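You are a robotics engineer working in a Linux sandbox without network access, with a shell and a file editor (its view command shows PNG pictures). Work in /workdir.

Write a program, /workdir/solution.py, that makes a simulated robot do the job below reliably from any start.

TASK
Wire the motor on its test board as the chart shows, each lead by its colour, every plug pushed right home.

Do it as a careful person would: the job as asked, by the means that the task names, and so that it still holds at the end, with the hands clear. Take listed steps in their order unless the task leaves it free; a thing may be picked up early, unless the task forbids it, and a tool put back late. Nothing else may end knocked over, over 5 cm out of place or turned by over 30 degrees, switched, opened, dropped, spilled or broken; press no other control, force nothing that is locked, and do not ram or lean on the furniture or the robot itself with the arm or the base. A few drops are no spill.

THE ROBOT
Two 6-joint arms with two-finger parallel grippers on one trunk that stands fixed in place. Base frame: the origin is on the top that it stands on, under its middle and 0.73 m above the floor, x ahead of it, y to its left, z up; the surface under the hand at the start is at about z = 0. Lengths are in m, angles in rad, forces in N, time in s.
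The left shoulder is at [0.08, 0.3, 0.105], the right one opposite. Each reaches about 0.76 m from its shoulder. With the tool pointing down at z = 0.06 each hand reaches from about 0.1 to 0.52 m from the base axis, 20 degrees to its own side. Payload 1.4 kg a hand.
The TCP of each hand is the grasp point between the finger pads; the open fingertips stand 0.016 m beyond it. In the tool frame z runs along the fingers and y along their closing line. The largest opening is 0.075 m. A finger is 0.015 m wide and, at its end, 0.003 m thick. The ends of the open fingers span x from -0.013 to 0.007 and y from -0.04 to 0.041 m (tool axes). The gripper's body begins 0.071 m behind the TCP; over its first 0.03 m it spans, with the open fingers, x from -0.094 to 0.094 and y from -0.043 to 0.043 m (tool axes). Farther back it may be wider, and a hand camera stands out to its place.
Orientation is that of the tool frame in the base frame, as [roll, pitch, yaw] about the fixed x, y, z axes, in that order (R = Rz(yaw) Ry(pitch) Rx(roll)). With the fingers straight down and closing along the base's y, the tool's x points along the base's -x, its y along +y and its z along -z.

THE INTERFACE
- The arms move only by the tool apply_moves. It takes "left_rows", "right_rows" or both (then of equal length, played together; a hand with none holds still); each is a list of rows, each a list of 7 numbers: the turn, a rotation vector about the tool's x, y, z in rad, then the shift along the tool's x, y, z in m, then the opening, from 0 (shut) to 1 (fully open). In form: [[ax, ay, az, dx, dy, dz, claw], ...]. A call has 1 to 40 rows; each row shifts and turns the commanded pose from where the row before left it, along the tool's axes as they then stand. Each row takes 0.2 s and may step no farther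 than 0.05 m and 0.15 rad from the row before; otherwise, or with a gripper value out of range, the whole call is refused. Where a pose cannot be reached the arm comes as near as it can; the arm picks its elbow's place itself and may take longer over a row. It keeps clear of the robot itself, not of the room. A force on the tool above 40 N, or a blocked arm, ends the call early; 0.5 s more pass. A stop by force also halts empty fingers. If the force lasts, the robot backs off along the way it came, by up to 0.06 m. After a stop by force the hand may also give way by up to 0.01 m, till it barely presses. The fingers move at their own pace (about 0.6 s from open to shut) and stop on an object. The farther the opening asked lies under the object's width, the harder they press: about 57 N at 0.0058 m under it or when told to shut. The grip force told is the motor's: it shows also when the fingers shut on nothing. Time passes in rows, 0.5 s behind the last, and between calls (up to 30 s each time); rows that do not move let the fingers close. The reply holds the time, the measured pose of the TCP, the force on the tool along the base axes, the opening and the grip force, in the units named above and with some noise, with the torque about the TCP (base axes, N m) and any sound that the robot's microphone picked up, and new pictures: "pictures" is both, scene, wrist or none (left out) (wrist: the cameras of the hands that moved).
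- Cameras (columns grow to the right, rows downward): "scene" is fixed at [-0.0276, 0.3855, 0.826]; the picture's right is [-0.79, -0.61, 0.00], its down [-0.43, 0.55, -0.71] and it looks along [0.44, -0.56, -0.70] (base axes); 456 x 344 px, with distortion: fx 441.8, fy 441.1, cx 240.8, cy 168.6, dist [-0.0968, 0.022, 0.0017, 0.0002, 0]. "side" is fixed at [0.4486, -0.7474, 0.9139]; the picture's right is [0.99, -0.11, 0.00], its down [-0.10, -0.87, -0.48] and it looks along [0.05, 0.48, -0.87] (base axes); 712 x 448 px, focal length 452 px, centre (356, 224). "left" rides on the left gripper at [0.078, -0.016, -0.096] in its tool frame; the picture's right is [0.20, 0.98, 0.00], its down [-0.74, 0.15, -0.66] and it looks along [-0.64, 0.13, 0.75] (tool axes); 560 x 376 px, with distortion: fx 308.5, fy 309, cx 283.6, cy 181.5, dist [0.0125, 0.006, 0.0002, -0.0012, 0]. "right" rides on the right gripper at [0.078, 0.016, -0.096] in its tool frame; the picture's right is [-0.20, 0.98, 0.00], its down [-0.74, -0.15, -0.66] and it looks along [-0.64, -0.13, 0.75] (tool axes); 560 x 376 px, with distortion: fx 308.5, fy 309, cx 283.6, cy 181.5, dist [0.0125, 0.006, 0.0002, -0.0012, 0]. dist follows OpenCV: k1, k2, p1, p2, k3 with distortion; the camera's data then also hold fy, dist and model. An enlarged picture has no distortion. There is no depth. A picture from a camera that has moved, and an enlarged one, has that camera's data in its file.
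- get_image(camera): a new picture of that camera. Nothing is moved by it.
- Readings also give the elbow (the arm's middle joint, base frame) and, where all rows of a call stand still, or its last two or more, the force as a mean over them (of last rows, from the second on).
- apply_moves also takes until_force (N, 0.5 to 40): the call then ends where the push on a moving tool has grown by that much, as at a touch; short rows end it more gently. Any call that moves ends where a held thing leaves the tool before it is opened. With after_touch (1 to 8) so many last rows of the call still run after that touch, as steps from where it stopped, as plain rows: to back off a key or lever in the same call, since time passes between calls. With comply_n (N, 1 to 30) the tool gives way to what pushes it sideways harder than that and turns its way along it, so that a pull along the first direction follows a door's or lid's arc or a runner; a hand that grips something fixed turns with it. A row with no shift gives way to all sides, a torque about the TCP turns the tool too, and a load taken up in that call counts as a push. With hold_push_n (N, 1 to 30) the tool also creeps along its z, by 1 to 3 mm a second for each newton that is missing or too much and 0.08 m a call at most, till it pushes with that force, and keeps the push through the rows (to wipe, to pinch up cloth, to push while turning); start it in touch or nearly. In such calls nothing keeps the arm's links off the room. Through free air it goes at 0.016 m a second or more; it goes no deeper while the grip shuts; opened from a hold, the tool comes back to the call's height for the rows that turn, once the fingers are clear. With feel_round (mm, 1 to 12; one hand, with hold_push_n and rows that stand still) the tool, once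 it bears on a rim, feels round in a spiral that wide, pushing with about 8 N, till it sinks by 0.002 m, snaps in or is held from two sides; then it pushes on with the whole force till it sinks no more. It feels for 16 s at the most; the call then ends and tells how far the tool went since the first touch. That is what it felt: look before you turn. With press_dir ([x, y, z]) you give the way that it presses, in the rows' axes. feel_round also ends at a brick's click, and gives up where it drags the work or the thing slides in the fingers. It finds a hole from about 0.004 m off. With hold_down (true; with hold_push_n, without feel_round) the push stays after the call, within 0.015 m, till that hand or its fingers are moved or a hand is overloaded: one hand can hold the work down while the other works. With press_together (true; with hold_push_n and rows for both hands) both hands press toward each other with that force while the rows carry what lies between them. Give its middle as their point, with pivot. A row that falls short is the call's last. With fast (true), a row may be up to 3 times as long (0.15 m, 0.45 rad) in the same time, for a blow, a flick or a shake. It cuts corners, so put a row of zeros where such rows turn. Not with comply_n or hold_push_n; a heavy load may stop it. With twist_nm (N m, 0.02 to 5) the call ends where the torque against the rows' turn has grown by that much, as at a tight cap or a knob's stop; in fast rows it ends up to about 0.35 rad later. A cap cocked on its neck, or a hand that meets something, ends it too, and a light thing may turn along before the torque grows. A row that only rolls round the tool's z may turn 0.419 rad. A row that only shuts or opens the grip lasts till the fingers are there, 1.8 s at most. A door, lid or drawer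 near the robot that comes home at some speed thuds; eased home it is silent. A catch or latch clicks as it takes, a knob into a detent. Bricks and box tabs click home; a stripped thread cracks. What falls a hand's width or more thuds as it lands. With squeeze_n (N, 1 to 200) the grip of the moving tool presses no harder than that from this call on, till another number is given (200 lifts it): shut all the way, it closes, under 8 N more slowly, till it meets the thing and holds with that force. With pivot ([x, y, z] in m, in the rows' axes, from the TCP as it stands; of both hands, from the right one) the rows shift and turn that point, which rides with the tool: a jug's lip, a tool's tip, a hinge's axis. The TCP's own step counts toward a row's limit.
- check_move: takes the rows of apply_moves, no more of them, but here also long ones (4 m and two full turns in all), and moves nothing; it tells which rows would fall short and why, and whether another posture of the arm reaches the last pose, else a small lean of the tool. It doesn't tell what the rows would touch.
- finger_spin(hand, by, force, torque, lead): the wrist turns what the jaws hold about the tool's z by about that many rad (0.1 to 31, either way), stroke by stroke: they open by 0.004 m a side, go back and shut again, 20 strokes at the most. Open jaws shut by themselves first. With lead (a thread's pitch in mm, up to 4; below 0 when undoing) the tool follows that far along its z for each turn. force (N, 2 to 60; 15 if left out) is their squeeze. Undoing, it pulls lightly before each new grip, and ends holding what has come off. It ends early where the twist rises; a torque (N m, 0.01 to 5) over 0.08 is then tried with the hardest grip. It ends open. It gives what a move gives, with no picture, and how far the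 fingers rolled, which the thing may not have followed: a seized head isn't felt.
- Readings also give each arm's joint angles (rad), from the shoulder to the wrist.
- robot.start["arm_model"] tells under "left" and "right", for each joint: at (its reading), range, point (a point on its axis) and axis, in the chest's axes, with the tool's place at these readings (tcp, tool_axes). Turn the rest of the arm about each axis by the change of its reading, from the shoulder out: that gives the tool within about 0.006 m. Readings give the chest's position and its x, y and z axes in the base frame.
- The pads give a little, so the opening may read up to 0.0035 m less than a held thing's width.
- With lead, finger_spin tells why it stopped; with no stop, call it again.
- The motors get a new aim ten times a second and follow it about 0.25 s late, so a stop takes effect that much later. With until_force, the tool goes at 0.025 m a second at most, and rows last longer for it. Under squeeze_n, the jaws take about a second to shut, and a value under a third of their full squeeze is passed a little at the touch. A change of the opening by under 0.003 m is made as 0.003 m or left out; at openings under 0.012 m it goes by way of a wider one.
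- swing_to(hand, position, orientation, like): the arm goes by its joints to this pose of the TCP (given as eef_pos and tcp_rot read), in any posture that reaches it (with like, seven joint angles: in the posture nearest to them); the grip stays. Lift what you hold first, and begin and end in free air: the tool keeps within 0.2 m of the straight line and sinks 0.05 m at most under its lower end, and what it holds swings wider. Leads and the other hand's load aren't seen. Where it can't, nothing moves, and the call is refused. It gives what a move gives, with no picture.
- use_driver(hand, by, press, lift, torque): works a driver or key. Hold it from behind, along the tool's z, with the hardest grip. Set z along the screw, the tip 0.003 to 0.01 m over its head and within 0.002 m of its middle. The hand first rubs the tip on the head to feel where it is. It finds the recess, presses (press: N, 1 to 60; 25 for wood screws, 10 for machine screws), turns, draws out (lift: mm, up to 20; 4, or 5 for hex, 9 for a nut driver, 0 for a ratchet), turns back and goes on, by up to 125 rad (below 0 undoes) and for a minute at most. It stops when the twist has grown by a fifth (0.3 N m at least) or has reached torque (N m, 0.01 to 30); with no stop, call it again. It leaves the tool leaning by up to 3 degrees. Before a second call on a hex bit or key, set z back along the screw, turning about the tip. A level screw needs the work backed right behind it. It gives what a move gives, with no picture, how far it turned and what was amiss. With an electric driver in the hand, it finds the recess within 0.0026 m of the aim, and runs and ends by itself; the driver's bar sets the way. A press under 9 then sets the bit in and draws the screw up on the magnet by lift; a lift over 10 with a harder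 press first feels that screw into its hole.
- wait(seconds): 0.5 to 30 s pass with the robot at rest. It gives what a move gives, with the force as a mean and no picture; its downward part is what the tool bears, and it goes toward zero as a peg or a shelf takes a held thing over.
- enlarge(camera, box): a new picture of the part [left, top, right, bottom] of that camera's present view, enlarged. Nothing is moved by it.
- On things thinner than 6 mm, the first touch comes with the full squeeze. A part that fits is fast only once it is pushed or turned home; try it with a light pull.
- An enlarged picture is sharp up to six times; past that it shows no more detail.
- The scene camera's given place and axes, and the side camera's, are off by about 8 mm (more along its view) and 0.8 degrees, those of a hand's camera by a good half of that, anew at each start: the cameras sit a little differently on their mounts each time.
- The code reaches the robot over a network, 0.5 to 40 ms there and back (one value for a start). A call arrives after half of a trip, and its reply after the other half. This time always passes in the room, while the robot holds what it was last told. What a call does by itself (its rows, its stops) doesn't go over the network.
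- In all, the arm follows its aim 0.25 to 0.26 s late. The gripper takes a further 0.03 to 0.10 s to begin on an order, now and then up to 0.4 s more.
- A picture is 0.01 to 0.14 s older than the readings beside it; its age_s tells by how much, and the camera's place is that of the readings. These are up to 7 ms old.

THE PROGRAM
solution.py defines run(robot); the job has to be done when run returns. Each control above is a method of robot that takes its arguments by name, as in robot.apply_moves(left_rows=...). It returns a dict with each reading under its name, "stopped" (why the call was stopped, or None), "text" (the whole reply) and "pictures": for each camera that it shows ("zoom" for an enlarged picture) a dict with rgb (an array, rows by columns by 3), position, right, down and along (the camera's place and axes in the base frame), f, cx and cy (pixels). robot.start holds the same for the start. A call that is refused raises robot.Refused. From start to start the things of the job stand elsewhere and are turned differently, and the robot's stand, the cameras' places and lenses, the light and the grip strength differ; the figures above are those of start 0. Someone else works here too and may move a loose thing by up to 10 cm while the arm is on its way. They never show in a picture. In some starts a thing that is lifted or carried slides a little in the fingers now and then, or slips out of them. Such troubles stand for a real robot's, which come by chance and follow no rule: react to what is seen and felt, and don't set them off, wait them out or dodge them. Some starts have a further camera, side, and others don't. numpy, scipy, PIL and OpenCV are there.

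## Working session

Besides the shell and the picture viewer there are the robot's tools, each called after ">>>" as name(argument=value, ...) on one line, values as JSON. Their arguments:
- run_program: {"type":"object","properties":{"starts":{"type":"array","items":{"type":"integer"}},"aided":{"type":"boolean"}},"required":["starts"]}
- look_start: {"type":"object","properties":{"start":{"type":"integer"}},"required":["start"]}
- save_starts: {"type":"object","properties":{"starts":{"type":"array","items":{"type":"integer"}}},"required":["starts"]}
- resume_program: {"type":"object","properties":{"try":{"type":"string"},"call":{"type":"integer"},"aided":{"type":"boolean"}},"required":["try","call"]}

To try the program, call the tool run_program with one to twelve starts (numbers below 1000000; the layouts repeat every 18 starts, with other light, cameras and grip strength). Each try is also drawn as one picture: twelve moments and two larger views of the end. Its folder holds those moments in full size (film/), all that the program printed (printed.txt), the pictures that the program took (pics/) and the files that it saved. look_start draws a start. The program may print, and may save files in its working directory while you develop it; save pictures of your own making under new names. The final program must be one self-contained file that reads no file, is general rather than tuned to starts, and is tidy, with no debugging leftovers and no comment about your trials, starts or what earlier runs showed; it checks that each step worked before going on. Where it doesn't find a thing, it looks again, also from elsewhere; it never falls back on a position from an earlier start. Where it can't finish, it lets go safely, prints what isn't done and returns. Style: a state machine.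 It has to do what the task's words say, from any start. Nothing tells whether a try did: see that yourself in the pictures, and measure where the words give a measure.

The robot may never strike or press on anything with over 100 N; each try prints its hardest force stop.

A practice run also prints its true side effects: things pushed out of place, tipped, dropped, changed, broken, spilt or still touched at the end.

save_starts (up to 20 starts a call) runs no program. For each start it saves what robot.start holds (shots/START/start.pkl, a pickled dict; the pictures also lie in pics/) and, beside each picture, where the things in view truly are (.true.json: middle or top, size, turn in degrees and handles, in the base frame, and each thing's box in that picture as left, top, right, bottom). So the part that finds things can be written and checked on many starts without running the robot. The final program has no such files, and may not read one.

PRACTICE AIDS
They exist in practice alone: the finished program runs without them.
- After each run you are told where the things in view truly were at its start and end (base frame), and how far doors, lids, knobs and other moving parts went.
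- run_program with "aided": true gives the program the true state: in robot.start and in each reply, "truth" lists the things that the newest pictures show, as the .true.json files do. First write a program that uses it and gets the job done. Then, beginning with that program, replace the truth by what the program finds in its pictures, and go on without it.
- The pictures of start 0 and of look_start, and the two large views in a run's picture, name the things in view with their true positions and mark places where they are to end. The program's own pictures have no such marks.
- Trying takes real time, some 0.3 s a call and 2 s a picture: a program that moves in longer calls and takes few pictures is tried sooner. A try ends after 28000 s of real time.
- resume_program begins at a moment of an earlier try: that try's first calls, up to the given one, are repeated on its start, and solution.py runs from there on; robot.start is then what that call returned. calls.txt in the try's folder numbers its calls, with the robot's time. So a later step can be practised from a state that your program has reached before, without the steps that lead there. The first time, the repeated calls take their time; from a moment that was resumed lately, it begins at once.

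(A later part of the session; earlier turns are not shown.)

```bash
cd /workdir; sed -n 1,400p s/i_job.py
```

```text
# ------------------------------------------------------------------ the job
HOIST, TRAILING, PROUD, SURE, ROUND, ROUNDS = .54, .23, .0015, 1.48, 8, 3
IN_HAND = np.array([.012, 0, .022])


class Job:
    """The state machine. Each state is a method that returns the next one, or raises Trouble."""

    def __init__(self, robot):
        self.robot = robot
        self.arms = [Arm(robot, hand) for hand in ('left', 'right')]
        self.arm = self.worker = self.B = self.C = self.wiring = self.held = self.anchor = self.landed = None
        self.calibrated, self.views, self.seated, self.eyes = [], [], {}, []
        self.loose, self.tries = {colour: [] for colour in COLOURS}, dict.fromkeys(COLOURS, 0)
        self.paid_out = {colour: [] for colour in COLOURS}
        self.looks, self.presses = dict.fromkeys(SOCKETS, 0), dict.fromkeys(SOCKETS, 0)
        self.setbacks, self.socket, self.proud, self.shaken = 0, None, set(), False
        self.fixtures = [post(np.eye(4), (.02, 0), .032, 1.), post(np.eye(4), (.02, 0), .05, .03)]
        self.fixtures += [cube(picture['position'], .07) for name, picture in robot.start['pictures'].items() if name in ('scene', 'side')]

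    # ---- what stands in the room
    def other(self):
        return self.arms[self.arm is self.arms[0]]

    def standing(self):
        return [post(self.B, SOCKETS[name], BODY_RADIUS, .09) for name in self.seated if name != self.socket]

    def cables(self, height=.16):
        """Where the cables of the seated plugs may be; the loop of a whole lead falls toward the motor."""
        zones = []
        for colour in COLOURS:
            ends = np.array([SOCKETS[name] for name in self.seated if self.seated[name] == colour])
            if len(ends):
                (x0, y0), (x1, y1) = ends.min(0), ends.max(0)
                zones.append(solid(self.B, (x0, x1, y0, .07 if len(ends) > 1 else y1), height, rounding=.008))
        return np.reshape(zones, (-1, 16))

    def solids(self, cables=0., arm=None):
        """All that the moving arm must keep clear of, with the cables up to a height; or the `arm`, once the other has made way."""
        other = self.arms[(arm or self.arm) is self.arms[0]]
        chart = [solid(self.B, (-.28, .28, .125, .45), .28)] if self.C is None else chart_solids(self.C)
        limbs = [] if other is self.arm else [cube(ball[:3], ball[3]) for ball in other.balls(other.q, FULL_GAP)[0][::-2]]
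        return np.array([*self.fixtures, post(np.eye(4), other.base, BASE_RADIUS, BASE_TOP), *board_solids(self.B), *chart, *limbs,
                         *self.standing(), *(self.cables(cables) if cables else [])])

    def clutter(self):
        """The solids together with the loose plugs."""
        return np.array([*self.solids(), *(plug_solid(plug) for plugs in self.loose.values() for plug in plugs)])

    def hole(self, name):
        return ap(self.B, [*SOCKETS[name], TOP])

    def farness(self, name):
        """How far a socket lies toward the end of the board that is away from the working arm, where plugs are best reared."""
        return -np.sign(ap(inv(self.B), self.worker.base)[0]) * SOCKETS[name][0]

    def ends(self, colour):
        return sorted(self.wiring[colour], key=self.farness, reverse=True)

    def leads(self):
        """The leads in their turn: those at the far end last, and at each end the back row first, where no loop is in the way yet."""
        return sorted(self.wiring, key=lambda colour: (sum(map(self.farness, self.wiring[colour])) > 0,
                                                       -sum(SOCKETS[name][1] for name in self.wiring[colour])))

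    def plugging(self, arm, held, name):
        return plan_plugging(arm, held, self.hole(name), self.solids(arm=arm), self.cables())

    def best_hold(self, *names):
        """The arm and the hold on a plug that suit these sockets best."""
        def cost(arm, angle):
            costs = [sum(self.plugging(arm, held_plug(angle + slip), name)[0] for name in names) for slip in rad([0, -2, 4, 8])]
            return (costs[0] + np.minimum(costs[1:], 5 * len(names)).sum()) / 4 + 3 * abs(angle - WORK_ANGLE) + 2 * (arm is not self.worker)

        options = [(cost(arm, angle), arm, angle) for arm in self.arms for angle in rad(np.arange(-1, 48, 5))]
        least, arm, angle = min(options, key=lambda option: option[0])
        P('  hold', names, arm.hand, round(deg(angle)), round(least, 2))  #D
        if least == np.inf:
            raise Trouble(f'no hand reaches {" and ".join(names)}')
        return arm, held_plug(angle)

    # ---- moving
    def travel(self, q, floor=.02, pace=1., rest=3):
        """Go to joint angles by a clear way. A plug whose lead is fast at its other end stays within the cable's reach."""
        if q is None:
            raise Trouble('a place is out of reach')
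        arm, leash = self.arm, (self.anchor, LEAD_REACH) if self.held and self.anchor is not None else None
        arm.follow(arm.route(q, self.solids(.14), floor=floor, leash=leash), pace=pace, rest=rest)

    def swing_over(self, goal):
        """Carry a plug over the fast end of its lead in a wide arc, so that the cable is drawn out of the board's gaps and lifted."""
        arm, start = self.arm, self.arm.T[:3, 3]
        if self.anchor is None or np.linalg.norm((goal - start)[:2]) < .16:
            return
        if not self.upright:
            start = self.anchor + (LEAD_REACH - .01) * unit((start - self.anchor) * [1, 1, 0])
        for t in (0, .15, .4, .7):
            stops = (self.over(start + t * (goal - start), height) for height in np.arange(.38, .09, -.02))
            q = next((q for q in stops if q is not None and np.linalg.norm(arm.pose(q)[:3, 3] - self.anchor) < LEAD_REACH - .008 * (t == 0)), None)
            if q is not None and arm.room(q, self.solids(.14)) > .01:
                self.travel(q, pace=.7, rest=0)

    def come_over(self, T):
        """Go above the pose T, as high over the cables as the arm can reach."""
        out = unit((T[:3, 3] - self.arm.base) * [1, 1, 0])
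        poses = [shifted(T, height * UP + away * out) for height in (.085, .06, .04, .02) for away in (0, .02, -.02)]
        self.travel(next((q for q in map(self.arm.reach, poses) if q is not None), None), floor=.04, pace=.7)

    def shift(self, by, pace=.5, rest=3):
        self.arm.follow(self.arm.line(shifted(self.arm.T, by)), pace=pace, rest=rest)

    def over(self, at, height):
        """Joint angles that have the hand over a place, leaning no more than it must."""
        out = (at - self.arm.base) * [1, 1, 0]
        at = self.arm.base + unit(out) * np.clip(np.linalg.norm(out), .2 + .2 * height, .62 - .2 * height) + height * UP
        return self.arm.lean(frame(attitude(bearing(-out), 0), at))

    def hold(self, plug):
        self.held = plug
        self.arm.load = np.zeros((0, 4)) if plug is None else plug_balls(plug)

    def grips(self):
        return self.arm.gap == 0 and .008 < self.arm.span < .0135

    def let_go(self):
        self.arm.grip(OPEN_TO_PASS)
        self.hold(None)
        self.shift(.05 * unit(3 * UP - self.arm.T[:3, 2]))

    def park(self):
        q = np.array([self.arm.q[0], -.55, .35, 1., 0, 0])
        self.travel(q, rest=0)
        self.travel(np.r_[np.sign(self.arm.base[1]) * .6, q[1:]])

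    def use(self, arm):
        """Make this the moving arm, after the other one has been put out of its way."""
        if arm is not self.arm:
            self.arm = self.arms[arm is self.arms[0]]
            self.park()
            self.arm = arm
        if arm not in self.calibrated:
            self.calibrate()

    # ---- seeing
    def screens(self):
        return board_solids(self.B) + chart_solids(self.C)

    def face(self, sight):
        """Bring the hand's camera where it has the best sight, from elsewhere than lately; tells whether that could be done."""
        self.arm.gap = .015
        q = sight.vantage(self.arm, self.solids(.16), self.eyes)
        if q is not None:
            self.travel(q, floor=.06)
            self.eyes.append(self.arm.eye)
        return q is not None

    def calibrate(self):
        """Look at the board from many sides, and learn from that how the arm's readings err."""
        arm, start, rng, sights, views = self.arm, self.B, np.random.default_rng(0), [], []
        arm.gap = FULL_GAP
        while len(sights) < 8:
            if len(views) > 24:
                raise Trouble('the board is not seen well enough')
            solids, wary, options = self.solids(.16), len(sights) < 2, []
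            for _ in range(600):
                target = ap(self.B, [rng.uniform(-.1, .12), rng.uniform(-.1, -.03), TOP])
                q = arm.reach(camera_pose(arm, target, bearing(arm.base - target) + rng.uniform(-1.7, 1.7), rng.uniform(0, .7),
                                          rng.uniform(.28 if wary else .19, .42)), .1)
                if q is not None and arm.room(q, solids, floor=.08) > (.03 if wary else .02):
                    novelty = min([np.linalg.norm((q - read) * [2, 1, 1, 1, 2, 1]) for read, _ in views] + [9])
                    options.append((novelty - .4 * np.linalg.norm(q - arm.q), q))
            if not options:
                raise Trouble('no place to look at the board from')
            arm.follow(arm.route(max(options, key=lambda option: option[0])[1], solids, .03 if wary else .015, .06), rest=4)
            view = arm.look()
            views.append((arm.read, view))
            CB = match_discs(view, inv(view.T) @ self.B, .06 if len(sights) < 3 else .025)
            if CB is not None:
                CB, covariance, rims = fit_edges(view, CB, .01)
                if (rims > .6).sum() >= 3:
                    sights.append((arm.read, view, CB, covariance))
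                    self.B, misfit, tips = calibrate(arm, sights, start, .002 if self.calibrated else .015)
        P('cal', arm.hand, len(views), round(misfit, 2), tips, deg(arm.offset), self.B[:2, 3], deg(bearing(self.B[:, 0])))  #D
        for read, view in views:
            view.T = arm.pose(read + arm.error(read + arm.offset)) @ arm.mount
            self.views.append(view)
        if self.calibrated:
            self.B = start
        self.calibrated.append(arm)

    def survey(self):
        """Bring the places of the loose plugs up to date from a new picture; returns those of the lead in work that it shows."""
        view, seen = self.arm.look(), {}
        supports, screens = np.array(board_solids(self.B)), np.array(chart_solids(self.C)[:1] + self.standing())
        for colour, known in self.loose.items():
            count = 2 - list(self.seated.values()).count(colour)
            seen[colour] = [plug for plug in find_loose(view, colour, supports, screens) if plug.score > 1.2][:count] if count else []
            hidden = [plug for plug in known if np.isnan(view.sample(view.pixels(plug.at(np.array([[0, MIDDLE]]))))).any()
                      and all(np.linalg.norm(plug.tip - other.tip) > .015 for other in seen[colour])]
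            self.loose[colour] = (seen[colour] + hidden)[:count]
        import sys; keep(sys._getframe(1).f_code.co_name.replace('refine', 'near'), self, loose={c: [(p.tip, p.axis, p.score) for p in ps] for c, ps in seen.items()})  #D
        return seen[self.colour]

    def refine(self, within):
        """Find the plug that is to be picked again, now from close by and `within` a distance of its place; None if it is not seen."""
        def moved(plug):
            return np.linalg.norm(plug.at(MIDDLE) - self.plug.at(MIDDLE))

        plug = min((plug for plug in self.survey() if moved(plug) < within), key=moved, default=None)
        rough = plug or self.plug
        fit = fit_loose(self.arm.look(ap(inv(self.arm.T), rough.at(.027)), .11), rough)
        P('  lying', plug is not None, (rough.at(MIDDLE) - self.plug.at(MIDDLE)) * 1000, round(deg(wrap(bearing(rough.axis) - bearing(self.plug.axis)))), round(rough.score, 2), 'fit', (fit.at(MIDDLE) - rough.at(MIDDLE)) * 1000, deg([wrap(bearing(fit.axis) - bearing(rough.axis)), fit.axis[2]]), round(fit.score, 2))  #D
        keep('lying', self, rough=(rough.tip, rough.axis), fit=(fit.tip, fit.axis))  #D
        return fit if fit.score > .45 and np.linalg.norm(fit.at(MIDDLE) - rough.at(MIDDLE)) < .025 else plug

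    def look_in_hand(self):
        if not self.grips():
            raise Trouble('the plug is gone from the fingers')
        return self.arm.look(IN_HAND, .1)

    def measure_held(self, *views):
        """Find the plug between the fingers; the views since it last moved there count together."""
        mount = self.arm.mount
        plug = find_held(views, mount, self.colour, self.held, rad(np.arange(-15, 26, 5)))
        P('  held', plug.tip * 1000, deg([grip_angle(plug), plug.axis[1]]), round(plug.score, 2)); keep('held', self, held=(plug.tip, plug.axis), before=(self.held.tip, self.held.axis), views=[slim(v) for v in views[:-1]])  #D
        joint = self.held_views and find_held([*self.held_views[:2], *views], mount, self.colour, self.held, [])
        if joint: P('  joint', joint.tip * 1000, deg([grip_angle(joint), joint.axis[1]]), round(joint.score, 2))  #D
        if joint and joint.score > plug.score - .08:
            plug, self.held_views = joint, [*self.held_views, *views]
        else:
            self.held_views = list(views)
        if plug.score < .6:
            raise Trouble('the plug in the hand is not seen')
        self.hold(plug)
        if grip_angle(plug) > STEEPEST_GRIP:
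            raise Trouble('the plug lies across the fingers')

    def board_here(self, least=.9):
        """The board's pose as the hand's camera has it now, and how much of each socket's rim is seen."""
        view = self.arm.look()
        CB, _, rims = fit_edges(view, inv(view.T) @ self.B, .004)
        if (rims > .6).sum() < 2:
            moved = match_discs(view, inv(view.T) @ self.B, .02)
            if moved is not None:
                CB, _, rims = max((CB, _, rims), fit_edges(view, moved, .004), key=lambda fit: fit[2].sum())
        keep('board', self, CB=CB)  #D
        if rims[rims > .25].sum() < least:
            raise Trouble('the sockets are not seen')
        P('  board', (ap(view.T @ CB, [*SOCKETS[self.socket or 'E'], TOP]) - self.hole(self.socket or 'E')) * 1000, deg(logr((view.T @ CB @ inv(self.B))[:3, :3])), ' '.join(f'{r * 10:.0f}' for r in rims))  #D
        return view.T @ CB, dict(zip(SOCKETS, rims))

    def standing_out(self, board, name):
        """How far the plug in a socket stands out of it; None if that is not to be seen from here."""
        home = Plug(ap(board, [*SOCKETS[name], TOP - PIN_LENGTH]), -board[:3, 2])
        at = ap(inv(self.arm.T), home.at(MIDDLE))
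        if not self.arm.sees(at):
            return None
        out, score = fit_standing(self.arm.look(at), self.seated[name], home)
        P('  out', name, round(out * 1000, 1), round(score, 2)); keep('seated', self, home=(home.tip, home.axis), fit=(home.at(out), home.axis), name=name)  #D
        return out if score > .45 else None

    # ---- the states: getting ready
    def find_board(self):
        cameras = [name for name in ('scene', 'side') if name in self.robot.start['pictures']]
        camera = cameras[self.setbacks % len(cameras)]
        self.B = search_board(View(self.robot.get_image(camera=camera)['pictures'][camera]))[1]
        self.worker = min(self.arms, key=lambda arm: np.linalg.norm(arm.base - self.B[:3, 3]))
        self.use(self.worker)
        return self.read_chart

    def read_chart(self):
        """Find the chart in the pictures taken so far, and look at it till its lines are plain."""
        self.C, views = search_chart(self.views, self.B)[1], []
        for _ in range(6):
            face = self.C @ CHART_FACE
            self.face(Sight(ap(face, grid(-.18, .19, .08, .25, .04, .01).reshape(-1, 3)), board_solids(self.B), .36, 0, face[:3, 2]))
            views.append(self.arm.look())
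            score, self.C = search_chart(self.views + views, self.B)
            self.wiring = read_chart(views[-3:], self.C) or read_chart(self.views + views, self.C)
            P('chart', round(score, 2), ap(self.C, [0, .0965, 0]), deg(bearing(self.C[:, 0])), self.wiring, read_chart(views, self.C) is not None)  #D
            REC.append(dict(tag='chart', views=[slim(v) for v in views], B=self.B))  #D
            if self.wiring:
                self.setbacks = 0
                return self.choose
        raise Trouble('the chart is not read')

    def locate(self):
        """See whether the board still stands where it did."""
        self.shaken = False
        self.use(self.worker)
        for slack in (.025, .05, .08):
            self.face(Sight(ap(self.B, HOLES), self.screens(), .3))
            view = self.arm.look()
            guesses = [inv(view.T) @ self.B, match_discs(view, inv(view.T) @ self.B, slack)]
            CB, _, rims = max((fit_edges(view, CB, .01) for CB in guesses if CB is not None), key=lambda fit: fit[2].sum())
            B = view.T @ CB
            P('  located', (B - self.B)[:3, 3] * 1000, round(deg(bearing((inv(self.B) @ B)[:, 0])), 1), ' '.join(f'{r * 10:.0f}' for r in rims))  #D
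            if (rims > .6).sum() >= 4:
                if np.abs(ap(B, HOLES) - ap(self.B, HOLES))[:, :2].max() > .008:
                    self.B = flat(*B[:2, 3], bearing(B[:, 0]))
                break
        return self.choose

    def take_up(self, colour, socket):
        if socket != self.socket:
            self.setbacks, self.eyes, self.failed = 0, [], []
        self.colour, self.socket = colour, socket
        self.anchor = next((self.hole(name) + .04 * UP for name in self.seated if self.seated[name] == colour and name != socket), None)

    def choose(self):
        """Take up the next thing to be done; a lead that has had many tries waits till the others have had theirs."""
        if self.shaken:
            return self.locate
        for name, colour in self.seated.items():
            if name not in self.wiring[colour] and self.tries[colour] < ROUND * ROUNDS:
                self.tries[colour] += 1
                self.take_up(colour, name)
                return self.move_over
            if name in self.proud and self.presses[name] < 3:
                self.presses[name] += 1
                self.take_up(colour, name)
                return self.reseat
        todo = [(colour, name) for colour in self.leads() for name in self.ends(colour)
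                if name not in self.seated and self.tries[colour] < ROUND * ROUNDS - 1]
        if not todo:
            return self.inspect
        self.take_up(*min(todo, key=lambda item: self.tries[item[0]] // ROUND))
        self.tries[self.colour] += 1
        return self.seek

    # ---- the states: fetching a plug
    def seek(self):
        """Look for a loose plug of the lead, each time where it is the most likely to lie and has not been looked for."""
        self.use(self.worker)
        spots = ap(self.B, grid(-.45, .55, -.3, .3, .025, .12).reshape(-1, 3))
        spots = spots if self.anchor is None else spots[np.linalg.norm((spots - self.anchor)[:, :2], axis=1) < LEAD_REACH + .06]
        sight = Sight(cast(spots, -UP + 0 * spots, np.array(board_solids(self.B))) + .01 * UP, self.screens(), .27)
        for plug in self.loose[self.colour]:
            sight.weights += 40 * np.exp(-(np.linalg.norm(sight.spots - plug.at(MIDDLE), axis=1) / .08) ** 2)
        doubtful = []
        for _ in range(12):
            seen = self.face(sight) and self.survey()
            sight.weights *= 1 - ramp(sight.quality(self.arm, self.arm.T), 0, .4) * .9
            if seen and seen[0].score < SURE and all(np.linalg.norm(seen[0].tip - plug.tip) > .02 for plug in doubtful):
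                seen = self.face(Sight(seen[0].at(np.array([0, .03, .06])) + .004 * UP, self.screens(), .18)) and self.survey()
                doubtful += seen[:1] if seen else []
            if seen and seen[0].score > SURE:
                return self.plan
        if not doubtful:
            raise Trouble(f'no loose {self.colour} plug is seen')
        self.loose[self.colour] = [max(doubtful, key=lambda plug: plug.score)]
        return self.plan

    def elbow_room(self, plug):
        """From the place where a plug is gripped to the nearest other loose plug's axis."""
        others = [other.at(np.linspace(0, .055, 12)) for plugs in self.loose.values() for other in plugs
                  if np.linalg.norm(other.at(MIDDLE) - plug.at(MIDDLE)) > .008]
        return np.linalg.norm((np.reshape(others, (-1, 3)) - plug.at(GRIP_BACK))[:, :2], axis=1).min(initial=1)

    def plan(self):
        """Settle which plug is taken, by which arm and how."""
        options = []
        for arm in (self.worker, self.other()):
            for plug in self.loose[self.colour]:
                grasp, cost = plan_grasp(arm, plug, self.solids(arm=arm), self.failed)
                cost += np.interp(self.elbow_room(plug), [.012, .028], [40, 0]) + np.interp(plug.score, [1.2, 1.5], [60, 0])
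                options += [(cost + 110 * (arm is not self.worker), arm, plug, grasp)] if grasp else []
            if any(option[0] < 130 for option in options):
                break
        if all(option[0] > 320 for option in options):
            raise Trouble(f'the {self.colour} plug is out of reach')
        _, arm, self.plug, self.grasp = min(options, key=lambda option: option[0])
        P('  plan', arm.hand, ap(inv(self.B), self.plug.at(MIDDLE)), round(deg(bearing(self.B[:3, :3].T @ self.plug.axis))), round(self.plug.score, 2), self.grasp.way, deg([self.grasp.skew, self.grasp.roll, self.grasp.tilt]), round(_))  #D
        self.use(arm)
        return self.approach

    def approach(self):
        """Go over the plug, till a look from there finds it where it was thought to be."""
        arm = self.arm
        for _ in range(3):
            T = self.grasp.pose(self.plug)
            arm.gap = OPEN_TO_LOOK
            stops = (arm.lean(shifted(T, -back * T[:3, 2])) for back in (.065, .045, .03))
            self.travel(next((q for q in stops if q is not None), None))
            plug = self.refine(.13)
            grasp = plug and plan_grasp(arm, plug, self.solids(), self.failed)[0]
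            if not grasp:
                break
            self.plug, self.grasp = plug, grasp
            change = inv(T) @ grasp.pose(plug)
            if np.linalg.norm(change[:3, 3]) < .02 and np.linalg.norm(logr(change[:3, :3])) < rad(25):
                return self.pick
        raise Trouble('the plug is not where it was')

    def pick(self):
        arm, grasp = self.arm, self.grasp
        T = grasp.pose(self.plug)
        arm.follow(arm.line(shifted(T, -.028 * T[:3, 2])), pace=.6, rest=3)
        plug = self.refine(.015) or self.plug
```

```bash
cd /workdir; sed -n 400,800p s/i_job.py
```

```text
        plug = self.refine(.015) or self.plug
        T = grasp.pose(plug)
        arm.gap = np.clip(self.elbow_room(plug) - .003, grasp.gap - .01, grasp.gap)
        arm.settle(shifted(T, -.014 * T[:3, 2]), GRIP_POINT, .0015, upright=.5)
        arm.follow(arm.line(shifted(T, -.002 * UP), step=.005), push=-2 * UP, pace=.3)
        P('  gap', arm.gap, arm.miss(T, GRIP_POINT, 0)[:3] * 1000)  #D
        self.failed.append(T)
        if arm.miss(T, GRIP_POINT, 0)[2] < -.0075:
            self.shift(.035 * UP)
            raise Trouble('the fingers do not get down to the plug')
        arm.grip(0)
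        lying = plug.moved(inv(arm.T))
        P('  grip', arm.span, lying.at(GRIP_BACK) * 1000, round(deg(grip_angle(lying))))  #D
        self.shift(.035 * UP)
        film(self); arm.look(np.array([0, 0, .01]), .12); keep('picked', self)  #D
        if not self.grips():
            raise Trouble('the grip missed the plug')
        self.hold(held_plug(grip_angle(lying), np.clip((lying.tip - GRIP_POINT) @ lying.axis, .03, .044)))
        self.plug, self.upright, self.landed, self.failed = plug, False, None, []
        self.loose[self.colour] = [other for other in self.loose[self.colour] if np.linalg.norm(other.tip - plug.tip) > .01][:self.anchor is None]
        return self.rear

    def side(self, at):
        """The end of the board, as the sign of its x, that a place is nearer to."""
        return np.sign(ap(inv(self.B), at)[0])

    def landing(self, hole):
        """Where to set a hanging plug down, so that it trails to a free place in good reach, and to a new one if it has had to be redone."""
        self.loose[self.colour] = []
        spots, base = ap(self.B, [self.landed, 1, 1] * grid(.3, .39, -.18, .11, .02, 0).reshape(-1, 3)), self.arm.base
        clutter, lines = self.clutter(), unit(spots - hole)
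        ends = hole + TRAILING * lines
        cost = np.maximum(np.linalg.norm(spots - base, axis=1) - .48, 0) + 3 * np.maximum(.24 - np.linalg.norm(ends - base, axis=1), 0)
        cost += .04 * (lines * unit(ends - base)).sum(1) + sum(.15 * np.exp(-(np.linalg.norm(ends - old, axis=1) / .05) ** 2) for old in self.paid_out[self.colour])
        return spots[(cost - np.minimum(distances(clutter, spots), .1) / 2 - np.minimum(distances(clutter, ends), .08)).argmin()]

    def hoist(self):
        """Lift the lead till it hangs free of the others, and pay it out on the bare table at the end of the board where it is to land."""
        arm, hole = self.arm, self.hole(self.socket) * [1, 1, 0]
        for height in (.15, .3, .42, HOIST):
            self.travel(self.over(self.plug.at(.09), height), pace=.5, rest=0)
        arm.send([], rest=6)
        film(self)  #D
        spot = self.landing(hole)
        line = unit(spot - hole)
        self.travel(self.over(spot, HOIST), pace=.4, rest=5)
        for along, height in ((0, .4), (0, .33), (.05, .29), (.12, .24), (.17, .18)):
            self.travel(self.over(spot - along * line, height), pace=.4, rest=0)
        self.plug = Plug(hole + (TRAILING + MIDDLE) * line, line)
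        self.loose[self.colour] = [self.plug]
        self.paid_out[self.colour].append(self.plug.at(MIDDLE))
        P('  spot', ap(inv(self.B), spot)); film(self)  #D
        return self.hover if self.upright else self.rear

    def lay(self):
        """Put the plug down where the working arm can take it well."""
        arm, clutter, way, options = self.arm, self.clutter(), np.sign(grip_angle(self.held)), []
        home = ap(self.B, [.25 * self.side(arm.T[:3, 3]), -.02, 0]) if self.anchor is None else self.anchor
        for at in ap(self.B, grid(-.33, .34, -.24, .1, .03, BODY_RADIUS).reshape(-1, 3)):
            cost = np.linalg.norm(at - home) + 3 * max(.075 - distances(clutter, at[None])[0], 0) + max(ap(inv(self.B), at)[1], 0)
            cost += np.interp(np.linalg.norm(at - self.worker.base), [.15, .27, .38, .6], [.3, 0, 0, .3]) + .3 * np.linalg.norm(at - arm.T[:3, 3])
            for turn in rad([0, -30, 30, -60, 60, -80, 80]):
                axis = heading(bearing(self.worker.base - at) + turn)
                bent = 0 if self.anchor is None else abs(wrap(bearing(axis) - bearing(at - self.anchor)))
                options.append((cost + .03 * abs(turn) + .08 * bent, Plug(at + MIDDLE * axis, axis)))
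        for _, plug in sorted(options, key=lambda option: option[0]):
            for tilt in sorted(range(0, 36, 5), key=lambda tilt: abs(grip_angle(self.held) - way * np.pi / 2 - rad(tilt))):
                pitch = grip_angle(self.held) - way * np.pi / 2 - rad(tilt)
                T = shifted(Grasp(way, 0, 0, tilt).pose(plug), (.002 + abs(np.sin(pitch)) * (GRIP_BACK if way * pitch < 0 else .018)) * UP)
                q = arm.reach(T)
                if q is not None and arm.room(q, self.solids(), OPEN_TO_PASS, -.02, False) > .005:
                    self.swing_over(T[:3, 3])
                    self.travel(arm.lean(shifted(T, .04 * UP)), pace=.6, rest=0)
                    arm.follow(arm.line(T), pace=.4)
                    self.loose[self.colour].insert(0, plug)
                    self.let_go()
                    P('  laid', ap(inv(self.B), plug.at(MIDDLE)), tilt); film(self)  #D
                    return self.choose
        raise Trouble('no place to lay the plug')

    def rear(self):
        """Turn the plug between the lightly shut fingers, with its tip against the wall of a block."""
        arm, held = self.arm, self.held
        if arm is not self.worker or not self.grasp.square or self.grasp.way < 0:
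            return self.lay
        best, hold = self.best_hold(self.socket)
        angle = min(grip_angle(hold), WORK_ANGLE) if best is arm else WORK_ANGLE
        rearing = plan_rearing(arm, held, angle, self.B, self.solids(), self.cables(), self.anchor)
        if not rearing:
            return self.lay
        if self.anchor is None and self.landed is None and self.side(rearing.spot) != self.side(arm.T[:3, 3]):
            self.landed = self.side(rearing.spot)
            return self.hoist
        lean, tilt, toward = rearing.lean, rearing.tilt, rearing.toward
        P('  site', ap(inv(self.B), rearing.spot), round(deg(bearing(self.B[:3, :3].T @ toward))), deg([lean, tilt]))  #D
        T = rearing.pose(lean, tilt)
        self.swing_over(rearing.spot)
        self.travel(arm.lean(shifted(T, .03 * UP - .016 * toward)), floor=.01, pace=.7, rest=0)
        arm.follow(arm.line(shifted(T, .002 * UP - .01 * toward)), pace=.5)
        if arm.settle(shifted(T, -.01 * toward), held.tip, .002, tries=3) > .02:
            raise Trouble('the hand is held back')
        arm.follow(arm.line(T, step=.004), push=2.5 * toward, point=held.tip, pace=.3)
        rearing.spot = rearing.spot - toward * (arm.miss(T, GRIP_POINT, 0)[:3] @ toward)
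        P('  wall', (arm.miss(T, GRIP_POINT, 0)[:3] @ np.c_[toward, UP] * 1000).round(1)); arm.look(IN_HAND, .12); keep('wall', self)  #D
        arm.grip(0, 1)
        push = 3.3
        trace = []  #D
        for _ in range(14):
            if lean < rad(45):
                tilt += np.clip(rearing.last_tilt - tilt, -rad(7), rad(7))
            aim = arm.lean(rearing.pose(max(lean - rad(12), UPRIGHT_ANGLE), tilt), GRIP_POINT)
            if aim is None:
                break
            arm.follow([aim], push=push * toward, point=GRIP_POINT, pace=.3)
            before, lean = lean, np.arcsin(np.clip((rearing.spot - ap(arm.T, GRIP_POINT)) @ toward / rearing.length, -1, 1))
            trace.append(f'{push:.1f}:{deg(lean):.0f}+{deg(np.arcsin(arm.T[:3, 2] @ -toward)):.0f}/{(ap(arm.T, GRIP_POINT)[2] - rearing.length * np.cos(lean)) * 1000:.0f}')  #D
            if lean + tilt < angle + rad(4):
                break
            push = np.clip(push + np.interp(before - lean, rad([2, 6, 14]), [.7, 0, -1.]), 1.5, 3 / np.cos(min(lean, rad(65))))
        P('  arc', *trace)  #D
        arm.grip(0)
        self.hold(held_plug(angle))
        self.shift(.01 * UP - .03 * toward)
        self.held_views, first = [], self.look_in_hand()
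        self.shift(.03 * UP)
        self.measure_held(first, self.look_in_hand())
        if not .028 < (self.held.tip - GRIP_POINT) @ self.held.axis < .047:
            raise Trouble('the plug is not held by its body')
        self.upright = True
        if self.anchor is None and self.landed != self.side(self.hole(self.socket)):
            self.landed = self.side(self.hole(self.socket))
            return self.hoist
        return self.hover

    # ---- the states: plugging it in
    def hover(self):
        arm, hole = self.arm, self.hole(self.socket)
        cost, self.bearing = self.plugging(arm, self.held, self.socket)
        P('  plugging', arm.hand, round(cost, 2), self.bearing and round(deg(wrap(self.bearing - bearing(arm.base - hole)))))  #D
        if self.bearing is None:
            return self.relay
        self.swing_over(hole)
        self.come_over(plugging_pose(self.held, hole, UP, self.bearing))
        first, angle = self.look_in_hand(), grip_angle(self.held)
        arm.follow(arm.line(plugging_pose(self.held, hole + .015 * UP, UP, self.bearing), self.held.tip), pace=.5, rest=3)
        self.measure_held(first, self.look_in_hand())
        self.misses = 0
        return self.aim if abs(grip_angle(self.held) - angle) < rad(6) else self.hover

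    def relay(self):
        """The plug is held too much askew for its socket: set it into a spare one, where it can be gripped anew."""
        arm, hold = self.best_hold(self.socket)
        costs = {name: self.plugging(self.arm, self.held, name)[0] + self.plugging(arm, hold, name)[0] +
                 10 * np.linalg.norm(self.hole(name) - self.hole(self.socket))
                 for name in SOCKETS if name not in self.seated and name not in self.wiring[self.colour]}
        if min(costs.values(), default=np.inf) == np.inf:
            raise Trouble('the plug is held askew')
        self.socket = min(costs, key=costs.get)
        return self.hover

    def aim(self):
        arm, board = self.arm, self.board_here()[0]
        self.mouth, self.up = ap(board, [*SOCKETS[self.socket], TOP]), board[:3, 2]
        aside = .0013 * heading(2.4 * self.misses) * (self.misses > 1)
        self.goal = plugging_pose(self.held, self.mouth + aside, self.up, self.bearing)
        arm.follow(arm.line(shifted(self.goal, .005 * self.up), self.held.tip, .004), pace=.3)
        miss = arm.settle(shifted(self.goal, .0025 * self.up), self.held.tip, .0008, upright=.3)
        P('  aimed', round(miss * 1000, 1), self.off())  #D
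        return self.enter

    def off(self):  #D
        return (self.arm.miss(self.goal, self.held.tip, 57.3) * [1000, 1000, 1000, 1, 1, 1]).round(1)  #D

    def bear(self, force, rock=0.):
        """Push the held plug along its socket; tells whether it was heard to snap in."""
        return 'snap' in self.arm.push(self.held.tip, -force * self.up, rock)

    def depth(self):
        return (self.mouth - ap(self.arm.T, self.held.tip)) @ self.up

    def enter(self):
        """Set the pin in lightly. If it stands on the rim instead, learn from that touch where its tip is."""
        arm, sunk = self.arm, shifted(self.goal, -.004 * self.up)
        arm.follow(arm.line(sunk, self.held.tip, .003), pace=.2)
        trace = [self.off()[:3]]  #D
        for _ in range(3):
            if self.depth() < .0025:
                arm.settle(sunk, self.held.tip, .0005, upright=.3, tries=1)
                trace.append(self.off()[:3])  #D
        self.bear(5)
        trace.append(self.off()[:3])  #D
        if .0025 < self.depth() < .0065:
            self.bear(8, .02)
        P('  entry', *trace, 'N', self.off())  #D
        if self.depth() > .0065:
            return self.press
        self.misses += 1
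        self.bear(1.5)
        first, board = self.look_in_hand(), inv(arm.T) @ self.board_here()[0]
        self.shift(.015 * self.up, .3)
        self.measure_held(first, self.look_in_hand())
        mouth, up, eye = ap(board, [*SOCKETS[self.socket], TOP]), board[:3, 2], arm.mount[:3, 3]
        tip = eye + (self.held.tip - eye) * ((mouth - eye) @ up) / ((self.held.tip - eye) @ up)
        P('  MISS', (self.held.tip - mouth) * 1000, (tip - mouth) * 1000)  #D
        if self.misses > 5:
            raise Trouble('the pin does not find the socket')
        if np.linalg.norm(tip - self.held.tip) < .003 and np.linalg.norm(tip - mouth) > .002:
            self.hold(Plug(tip, self.held.axis))
        return self.aim

    def press(self):
        """Push harder by steps, rocking the plug if it sticks, till one step after the snap or till the robot ends the push."""
        snapped = False
        trace = []  #D
        try:
            for force, rock in ((9, 0), (11.5, 0), (14, 0), (16.5, 0), (18, .025), (20, .04), (23, .04), (26, .05)):
                before, snapped = snapped, self.bear(force, rock * (not snapped)) or snapped
                trace.append(f'{force}:{self.off()[2]}/{self.arm.reply[self.arm.hand + "_contact_force"][2]}' + '*' * snapped)  #D
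                if before:
                    break
        except Stopped:
            P('  STOPPED')  #D
            snapped = self.depth() > .0065
        P('  press', *trace, self.off())  #D
        self.bear(2)
        if snapped or self.socket in self.seated:
            return self.release
        self.withdraw()
        self.misses += 1
        if self.misses > 5:
            raise Trouble('the plug does not snap in')
        self.held_views, first = [], self.look_in_hand()
        self.shift(.01 * self.up, .3)
        self.measure_held(first, self.look_in_hand())
        return self.aim

    def release(self):
        name = self.socket
        if name not in self.seated:
            self.seated[name] = self.colour
            self.loose[self.colour] = self.loose[self.colour][:self.anchor is None]
        self.looks[name] = 0
        self.proud.discard(name)
        self.let_go()
        self.judge(name, *self.board_here(0))
        film(self)  #D
        self.shift(.05 * UP, rest=0)
        return self.choose

    # ---- the states: checking and putting right
    def judge(self, name, board, rims):
        """Take note of a plug that stands proud or is gone; tells whether the picture shows how things are."""
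        out = self.standing_out(board, name)
        if out is None and rims[name] > .85:
            del self.seated[name]
        elif out is not None and out > PROUD:
            self.proud.add(name)
        return out is not None or name not in self.seated

    def inspect(self):
        """Look the plugs over once more, since a dragged cable may have lifted one."""
        names = [name for name in SOCKETS if name in self.seated and self.looks[name] < 3]
        if not names:
            return self.finish
        self.use(self.worker)
        self.socket = None
        names = [name for name in names if np.linalg.norm(self.hole(name) - self.hole(names[0])) < .095]
        for name in names:
            self.looks[name] += 1
        self.face(Sight(np.array([self.hole(name) + .015 * UP for name in names]), self.screens(), .19, .8))
        sight = self.board_here(0)
        for name in names:
            if self.judge(name, *sight):
                self.looks[name] = 3
        return self.choose

    def regrip(self, back, *later):
        """Take hold of the plug that stands in the socket, so far `back` from its tip and in a way that suits the `later` sockets too."""
        name = self.socket
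        arm, held = self.best_hold(name, *later)
        held = held_plug(grip_angle(held), back)
        self.use(arm)
        self.bearing, arm.gap = self.plugging(arm, held, name)[1], OPEN_TO_PASS + .004
        if self.bearing is None:
            raise Trouble('the other arm is in the way')
        T = plugging_pose(held, self.hole(name), UP, self.bearing)
        self.come_over(T)
        arm.follow(arm.line(shifted(T, .025 * UP)), pace=.5, rest=3)
        board = self.board_here(0)[0]
        out = self.standing_out(board, name)
        self.mouth, self.up = ap(board, [*SOCKETS[name], TOP]), board[:3, 2]
        self.goal = plugging_pose(held, self.mouth, self.up, self.bearing)
        T = shifted(self.goal, ((out or 0) - PIN_LENGTH) * self.up)
        arm.follow(arm.line(T), pace=.4)
        arm.settle(T, GRIP_POINT, .0015, tries=4)
        arm.grip(0)
        P('  regripped', arm.span, (arm.miss(T, GRIP_POINT, 57.3) * [1000, 1000, 1000, 1, 1, 1]).round(1)); film(self)  #D
        if not self.grips():
            if out is None:
                del self.seated[name]
            raise Trouble('the grip missed the plug')
        self.held_views, self.upright = [], True
        self.hold(held)

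    def reseat(self):
        self.regrip(GRIP_BACK)
        return self.press

    def move_over(self):
        """Take a plug out of the spare socket, to put it into its own."""
        name = next(name for name in self.ends(self.colour) if name not in self.seated)
        self.regrip(DEEP_GRIP, name)
        self.withdraw()
        self.socket = name
        self.shift(.06 * UP, rest=0)
        return self.hover

    def withdraw(self):
        """Pull the held plug, harder by steps, till its pin is clear of the socket."""
        for force in range(3, 25, 2):
            self.bear(-force, .03 * (force > 12))
            P('  pull', force, self.off(), self.arm.span)  #D
            if self.depth() < .002:
                break
        clear = self.depth() < .002 and self.grips()
        self.bear(0)
        if not clear:
            self.seated[self.socket] = self.colour
            self.proud.add(self.socket)
            raise Trouble('the plug is not drawn')
        self.seated.pop(self.socket, None)
        self.arm.follow(self.arm.line(shifted(self.goal, .015 * self.up), self.held.tip), pace=.4)

    def unplug(self):
        """Draw the lead's first plug again, so that the lead can be paid out afresh."""
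        self.socket = next(name for name in self.seated if self.seated[name] == self.colour)
        self.regrip(DEEP_GRIP)
        self.withdraw()
        self.anchor, self.landed, self.setbacks = None, self.side(self.mouth), 0
        self.shift(.06 * UP, rest=0)
        self.plug = self.held.moved(self.arm.T)
        return self.hoist

    def drop(self):
        self.let_go()
        if self.socket in self.seated:
            self.judge(self.socket, *self.board_here(0))
        return self.choose

    def finish(self):
        if self.arm is not None:
            self.park()
        film(self, .3)  #D
        return None

    def recover(self, state, why):
        """The state that follows when one has had trouble."""
        self.setbacks += 1
        if state == self.finish:
            return None
        if self.wiring is None:
            return self.find_board if self.setbacks < 3 else self.finish
        self.shaken |= state in (self.rear, self.hover, self.aim, self.enter, self.reseat, self.move_over, self.unplug)
        self.shaken |= isinstance(why, Stopped) and state != self.locate
        if self.held and self.grips() and self.socket not in self.seated and state not in (self.lay, self.drop):
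            return self.lay
        if self.arm.gap == 0:
            return self.drop
        if self.anchor is not None and state in (self.seek, self.plan, self.approach, self.pick) and self.setbacks % 3 == 0:
            return self.unplug
        return self.choose

    def report(self):
        if self.wiring is None:
            print('Not done: the board or the chart was not made out, so nothing is wired.')
        for colour, names in (self.wiring or {}).items():
            for name in names:
                if self.seated.get(name) != colour:
                    print(f'Not done: the {colour} lead is not plugged into {name}.')
                elif name in self.proud:
                    print(f'Not done: the {colour} plug in {name} is not right home.')


def run(robot):
    job = Job(robot)
    state = job.find_board
    while state:
        P(state.__name__, getattr(job, 'colour', ''), getattr(job, 'socket', ''), 'call', robot.calls)  #D
        try:
            state = state()
        except Exception as why:
            P('TROUBLE', why if isinstance(why, Trouble) else traceback.format_exc()); film(job)  #D
            TROUBLES.append(why)  #D
            if len(TROUBLES) > STOP: return  #D
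            state = job.recover(state, why)
        if robot.calls > LIMIT: return  #D
    job.report()
```

```bash
cd /workdir; cat s/a_geo.py s/d_room.py; cat w/dev.py; cat w/odd.py w/g.py w/f.py
```

```text
from contextlib import suppress
from functools import partial
from itertools import islice, product

import numpy as np
import cv2
from scipy import ndimage as ndi
from scipy.optimize import least_squares
from scipy.spatial.transform import Rotation as Rot

UP = np.array([0., 0., 1.])
rad, deg = np.radians, np.degrees


# ---------------------------------------------------------------- geometry
def rotv(v):
    return cv2.Rodrigues(np.asarray(v, float))[0]


def logr(R):
    return Rot.from_matrix(R).as_rotvec()


def frame(R=np.eye(3), p=(0, 0, 0)):
    T = np.eye(4)
    T[:3, :3], T[:3, 3] = R, p
    return T


def twist(x):
    return frame(rotv(x[3:6]), x[:3])


def flat(x, y, yaw, z=0.):
    return twist([x, y, z, 0, 0, yaw])


def inv(T):
    return frame(T[:3, :3].T, -T[:3, :3].T @ T[:3, 3])


def ap(T, P):
    return np.asarray(P) @ T[:3, :3].T + T[:3, 3]


def shifted(T, d):
    return frame(T[:3, :3], T[:3, 3] + d)


def unit(v):
    return np.asarray(v, float) / np.linalg.norm(v, axis=-1, keepdims=True)


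def heading(a):
    return np.array([np.cos(a), np.sin(a), 0.])


def bearing(v):
    return np.arctan2(v[1], v[0])


def wrap(a):
    return (a + np.pi) % (2 * np.pi) - np.pi


def ramp(x, a, b):
    return np.clip((x - a) / (b - a), 0, 1)


def attitude(side, tilt):
    """Tool axes with the camera toward the bearing `side`, leant by `tilt` so that the camera sinks."""
    return rotv(UP * (side + np.pi)) @ rotv([0, -tilt, 0]) @ np.diag([-1., 1., -1.])


# -------------------------------------------------------------- kinematics
SHOULDER, UPPER, FORE, WRIST = (.02, .105), .264, (.245, .06), .074
FLANGE = frame([[0, 0, 1], [0, 1, 0], [-1, 0, 0]], (.1663, 0, -.044))
LINKS = np.array([(0, 0, 0), (SHOULDER[0], 0, SHOULDER[1]), (0, 0, UPPER), (FORE[0], 0, FORE[1]), (WRIST, 0, 0), (0, 0, 0)])
AXES = np.eye(3)[[2, 1, 1, 1, 2, 0]]
Q_LOW = np.array([-2.58, -1.535, -1.535, -1.535, -1.535, -2.059])
Q_HIGH = np.array([2.58, 2.059, 1.483, 1.535, 1.535, 2.059])
ELBOW_STRAIGHT = -.9
STIFFNESS = np.array([80., 80., 80., 15., 10., 10.])


def chain(base, q):
    """Tool pose, joint places and joint axes at the joint angles q."""
    R, p, places, axes = np.eye(3), np.array(base, float), [], []
    for link, axis, angle in zip(LINKS, AXES, q):
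        p = p + R @ link
        places.append(p)
        axes.append(R @ axis)
        R = R @ rotv(axis * angle)
    return frame(R, p) @ FLANGE, np.array(places), np.array(axes)


def solve(base, T):
    """Joint angles for a tool pose, and the room left to the nearest limit (below 0: out of reach)."""
    x, z = T[:3, 0], T[:3, 2]
    w = T[:3, 3] - base - FLANGE[0, 3] * z + FLANGE[2, 3] * x
    yaw = bearing(w)
    out, left = heading(yaw), heading(yaw + np.pi / 2)
    side, pitch = np.arcsin(np.clip(z @ left, -1, 1)), np.arctan2(-z[2], z @ out)
    r = w @ out - WRIST * np.cos(pitch) - SHOULDER[0]
    h = w[2] + WRIST * np.sin(pitch) - SHOULDER[1]
    fore, span = np.hypot(*FORE), np.hypot(r, h)
    bend = np.arccos(np.clip((span ** 2 - UPPER ** 2 - fore ** 2) / (2 * UPPER * fore), -1, 1))
    shoulder = np.arctan2(r, h) - np.arctan2(fore * np.sin(bend), UPPER + fore * np.cos(bend))
    elbow = bend - np.arctan2(*FORE)
    normal = out * np.sin(pitch) + UP * np.cos(pitch)
    roll = np.arctan2(x @ np.cross(normal, z), -x @ normal)
    q = np.array([yaw, shoulder, elbow, wrap(pitch - shoulder - elbow), side, roll])
    return q, min((q - Q_LOW).min(), (Q_HIGH - q).min(), 10 * (UPPER + fore - span))


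# ---------------------------------------------------------------- the room
CHART_SIZE, CHART_LEAN = (.42, .3), rad(30)
CHART_FACE = twist([0, 0, .005, np.pi / 2 - CHART_LEAN, 0, 0])
FINGER = np.array([(.002, .002, .012, .004), (-.004, .004, -.002, .008), (-.003, .008, -.022, .011), (-.024, .006, -.025, .008),
                   (-.008, .014, -.05, .015), (-.034, .008, -.035, .009), (-.045, .01, -.045, .012), (-.075, .012, -.06, .015)])
PALM = np.array([(x, y, -.088, .02) for x in (-.075, -.045, -.01) for y in (-.025, .025)] +
                [(-.044, 0, -.125, .035), (-.044, 0, -.17, .035), (.035, 0, -.125, .012), (.06, 0, -.11, .014)])


def solid(T, box, top, bottom=0., rounding=0.):
    """An upright box in the frame T, with its sides swollen by `rounding`."""
    low, high = np.array([box[0], box[2], bottom]), np.array([box[1], box[3], top])
    return np.r_[inv(T @ frame(p=(low + high) / 2))[:3].ravel(), (high - low) / 2, rounding]


def post(T, at, radius, top):
    return solid(T, (at[0], at[0], at[1], at[1]), top, rounding=radius)


def cube(at, half):
    return solid(frame(p=at), (-half, half, -half, half), half, -half)


def board_solids(B):
    return [solid(B, PLATE, .018), solid(B, MAINS, .047), solid(B, (-.048, .06, .03, .11), .097), solid(B, (-.072, -.04, .065, .075), .062),
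            post(B, (.125, .067), .017, .087)] + [solid(B, block, TOP) for block in BLOCKS]


def chart_solids(C):
    half = CHART_SIZE[0] / 2
    return [solid(C @ CHART_FACE, (-half, half, 0, CHART_SIZE[1]), 0, -.01), solid(C, (-half, half, 0, .195), .008),
            solid(C, (-half + .03, half - .03, .08, .195), .14)]


def distances(solids, P):
    """From each point to the nearest solid."""
    M = solids[:, :12].reshape(-1, 3, 4)
    d = np.maximum(np.abs(M[:, :, :3] @ P.T + M[:, :, 3:]) - solids[:, 12:15, None], 0)
    return np.hypot(np.maximum(np.hypot(d[:, 0], d[:, 1]) - solids[:, 15:], 0), d[:, 2]).min(0, initial=np.inf)


def cast(eye, rays, solids):
    """Where rays that point downward meet the solids or the table."""
    P = eye + 0 * rays
    for _ in range(50):
        P = P + rays * np.minimum(distances(solids, P), P[:, 2] / -rays[:, 2])[:, None]
    return P


def fingers(gap):
    """Balls (place and radius) that stand for the two fingers, tip first."""
    one = FINGER + [0, gap / 2, 0, 0]
    return np.stack([one, one * [1, -1, 1, 1]], 1).reshape(-1, 4)


# ======================= DEV ONLY
import pickle,time,traceback,re
STOP=7;LIMIT=2500;CALLS=[];AIMS=[]
np.set_printoptions(precision=3,suppress=True,linewidth=190)
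LOG=open('log.txt','w');REC=[];LAST=[None];TROUBLES=[];FILM=[0]
def P(*a): print(*a,file=LOG,flush=True)
def save(): pickle.dump(REC,open('log.pkl','wb'));pickle.dump((CALLS,AIMS),open('calls.pkl','wb'))
_send=Arm.send
def _send2(self,*a,**k):
    r=_send(self,*a,**k);self.aim is None or AIMS.append((self.robot.calls,self.aim.copy(),self.read.copy(),self.spring.copy(),self.lag.copy()));return r
Arm.send=_send2
def slim(v):
    d=dict(v.__dict__);d['mask']=np.isnan(v.rgb[...,0]);d['whole']=v.whole.astype('u1');del d['rgb'];return d
_look=Arm.look
def _look2(self,*a,**k):
    LAST[0]=_look(self,*a,**k);return LAST[0]
Arm.look=_look2
def keep(tag,job,**k):
    a=job.arm;REC.append(dict(tag=tag,v=slim(LAST[0]),mount=a.mount,T=a.T,span=a.span,B=job.B,C=job.C,colour=getattr(job,'colour',None),socket=getattr(job,'socket',None),seated=dict(job.seated),hand=a.hand,**k))
def film(job,half=.48):
    r=job.robot;cam='side' if 'side' in r.start['pictures'] and job.worker.hand=='right' else 'scene'
    v=View(r.start['pictures'][cam]);pt=ap(job.B,[0,0,.05]);u,w=v.pixels(pt);h=min(v.f[0]*half/np.linalg.norm(pt-v.T[:3,3]),v.size[0]/2);H=h*2/3
    u=np.clip(u,h,v.size[0]-h);w=np.clip(w,H,v.size[1]-H)
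    im=np.asarray(r.enlarge(camera=cam,box=[int(u-h),int(w-H),int(u+h),int(w+H)])['pictures']['zoom']['rgb']).astype('u1')
    import sys
    REC.append(dict(tag='film',im=im,text=f"{FILM[0]} {sys._getframe(1).f_code.co_name} {getattr(job,'socket','')}"));FILM[0]+=1
class Counted:
    def __init__(s,r): s.r=r;s.calls=0;s.start=r.start;s.Refused=r.Refused
    def __getattr__(s,n):
        f=getattr(s.r,n)
        def g(**k):
            s.calls+=1;r=f(**k)
            if n not in('get_image','enlarge','check_move'):
                odd=[l for l in r['text'].split('\n') if l.split(':')[0] not in r]
                CALLS.append((s.calls,n,{a:(len(b) if 'rows' in a else b) for a,b in k.items()},odd,{a:b for a,b in r.items() if a not in('text','pictures')}))
            return r
        return g
_run=run
def run(robot):
    try:_run(Counted(robot))
    except Exception:P(traceback.format_exc())
    finally:P('cpu',time.process_time());save()
import sys,glob,re
for d in sorted(glob.glob(f'/workdir/runs/{sys.argv[1]}*')):
    try:L=open(d+'/log.txt').read().split('\n')
    except Exception as e:print(d,e);continue
    st='';out=[];n={}
    for l in L:
        w=l.split()
        if not w:continue
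        if 'call' in w and not l.startswith(' '):
            st=f"{w[0]} {w[-3]}@{w[-1]}";n[w[0]]=n.get(w[0],0)+1
            if w[0] in('reseat','unplug'):out.append(st.upper())
        if w[0]=='cal':out.append(f'cal {w[1][0]} {w[2]} {w[3]} {w[4]}')
        if w[0]=='chart':out.append(f"chart {w[1]} {'None' if 'None' in l else ''}")
        if w[0] in('TROUBLE','Traceback') or 'Error' in w[0]:out.append(f'[{st}: {l[8:70] if w[0]=="TROUBLE" else l[:90]}]')
        if w[0] in('MISS','ASTRAY'):out.append(f'{w[0]}({st})')
        if w[0]=='press' and l.startswith(' ') and '*' not in l:out.append(f'NOSNAP({st})')
        if w[0]=='out' and (float(w[2])>1.3 or float(w[3])<.45):out.append(f'out({st}:{w[1]} {w[2]} {w[3]})')
        if w[0]=='held' and float(w[-1])<.75:out.append(f'weak({st} {w[-1]})')
    print(d[14:],st,'|',' '.join(f'{k}{n.get(k,0)}' for k in('pick','hoist','lay','rear','enter','release')),'|',' '.join(out))
import sys,glob,re
d=sorted(glob.glob(f'/workdir/runs/{sys.argv[1]}*'))[0];rg=list(zip(*[iter(map(int,sys.argv[2:]))]*2));c=0
for l in open(d+'/log.txt'):
    m=re.search(r' call (\d+)$',l)
    if m:c=int(m.group(1))
    if any(a<=c<=b for a,b in rg) and not re.match(r'  (lying|gap|pull)|choose|approach|pick|aim |plan |enter|press ',l):print(l.rstrip()[:190])
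# f.py run tag(s) cols scale [first [count]]
exec(open('/workdir/w/lib.py').read())
a=sys.argv;d=last() if a[1]=='-' else sorted(glob.glob(f'/workdir/runs/{a[1]}*'))[0];R=[r for r in load(d) if r['tag'] in a[2].split(',')]
sel=list(enumerate(R))
if len(a)>5:
    sel=[sel[int(i)] for i in a[5].split(',') if i] if ',' in a[5] else sel[int(a[5]):][:int(a[6]) if len(a)>6 else 99]
ims=[]
for n,r in sel:
    if 'im' in r:ims.append(label(np.ascontiguousarray(r['im'][...,::-1]),r['text']));continue
    v=fat(r['v']);im=bgr(v.whole)
    for c,ps in r.get('loose',{}).items():
        for tip,ax,sc in ps:
            uv=v.pixels(np.array([tip,tip-.055*ax]));dots(im,uv[0],(0,255,255),2);dots(im,uv[1],(255,0,255),2);cv2.putText(im,f'{c[:2]}{sc:.1f}',tuple(uv[1].astype(int)),0,.45,(0,255,255),1)
    if 'held' in r:
        p=Plug(*r['held']).moved(inv(r['mount']));dots(im,v.project(plug_points(p.tip,p.axis,plug_edges()[0])),(0,255,255))
    if 'fit' in r:
        p=Plug(*r['fit']).moved(inv(v.T));dots(im,v.project(plug_points(p.tip,p.axis,plug_edges()[0])),(0,255,255))
    if r.get('CB') is not None:dots(im,v.project(ap(r['CB'],EDGE)),(255,0,255))
    ims.append(label(im,f"{n} {r['tag']} {r['socket']}"))
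print(d,len(R));show(ims,int(a[3]),float(a[4]))
```

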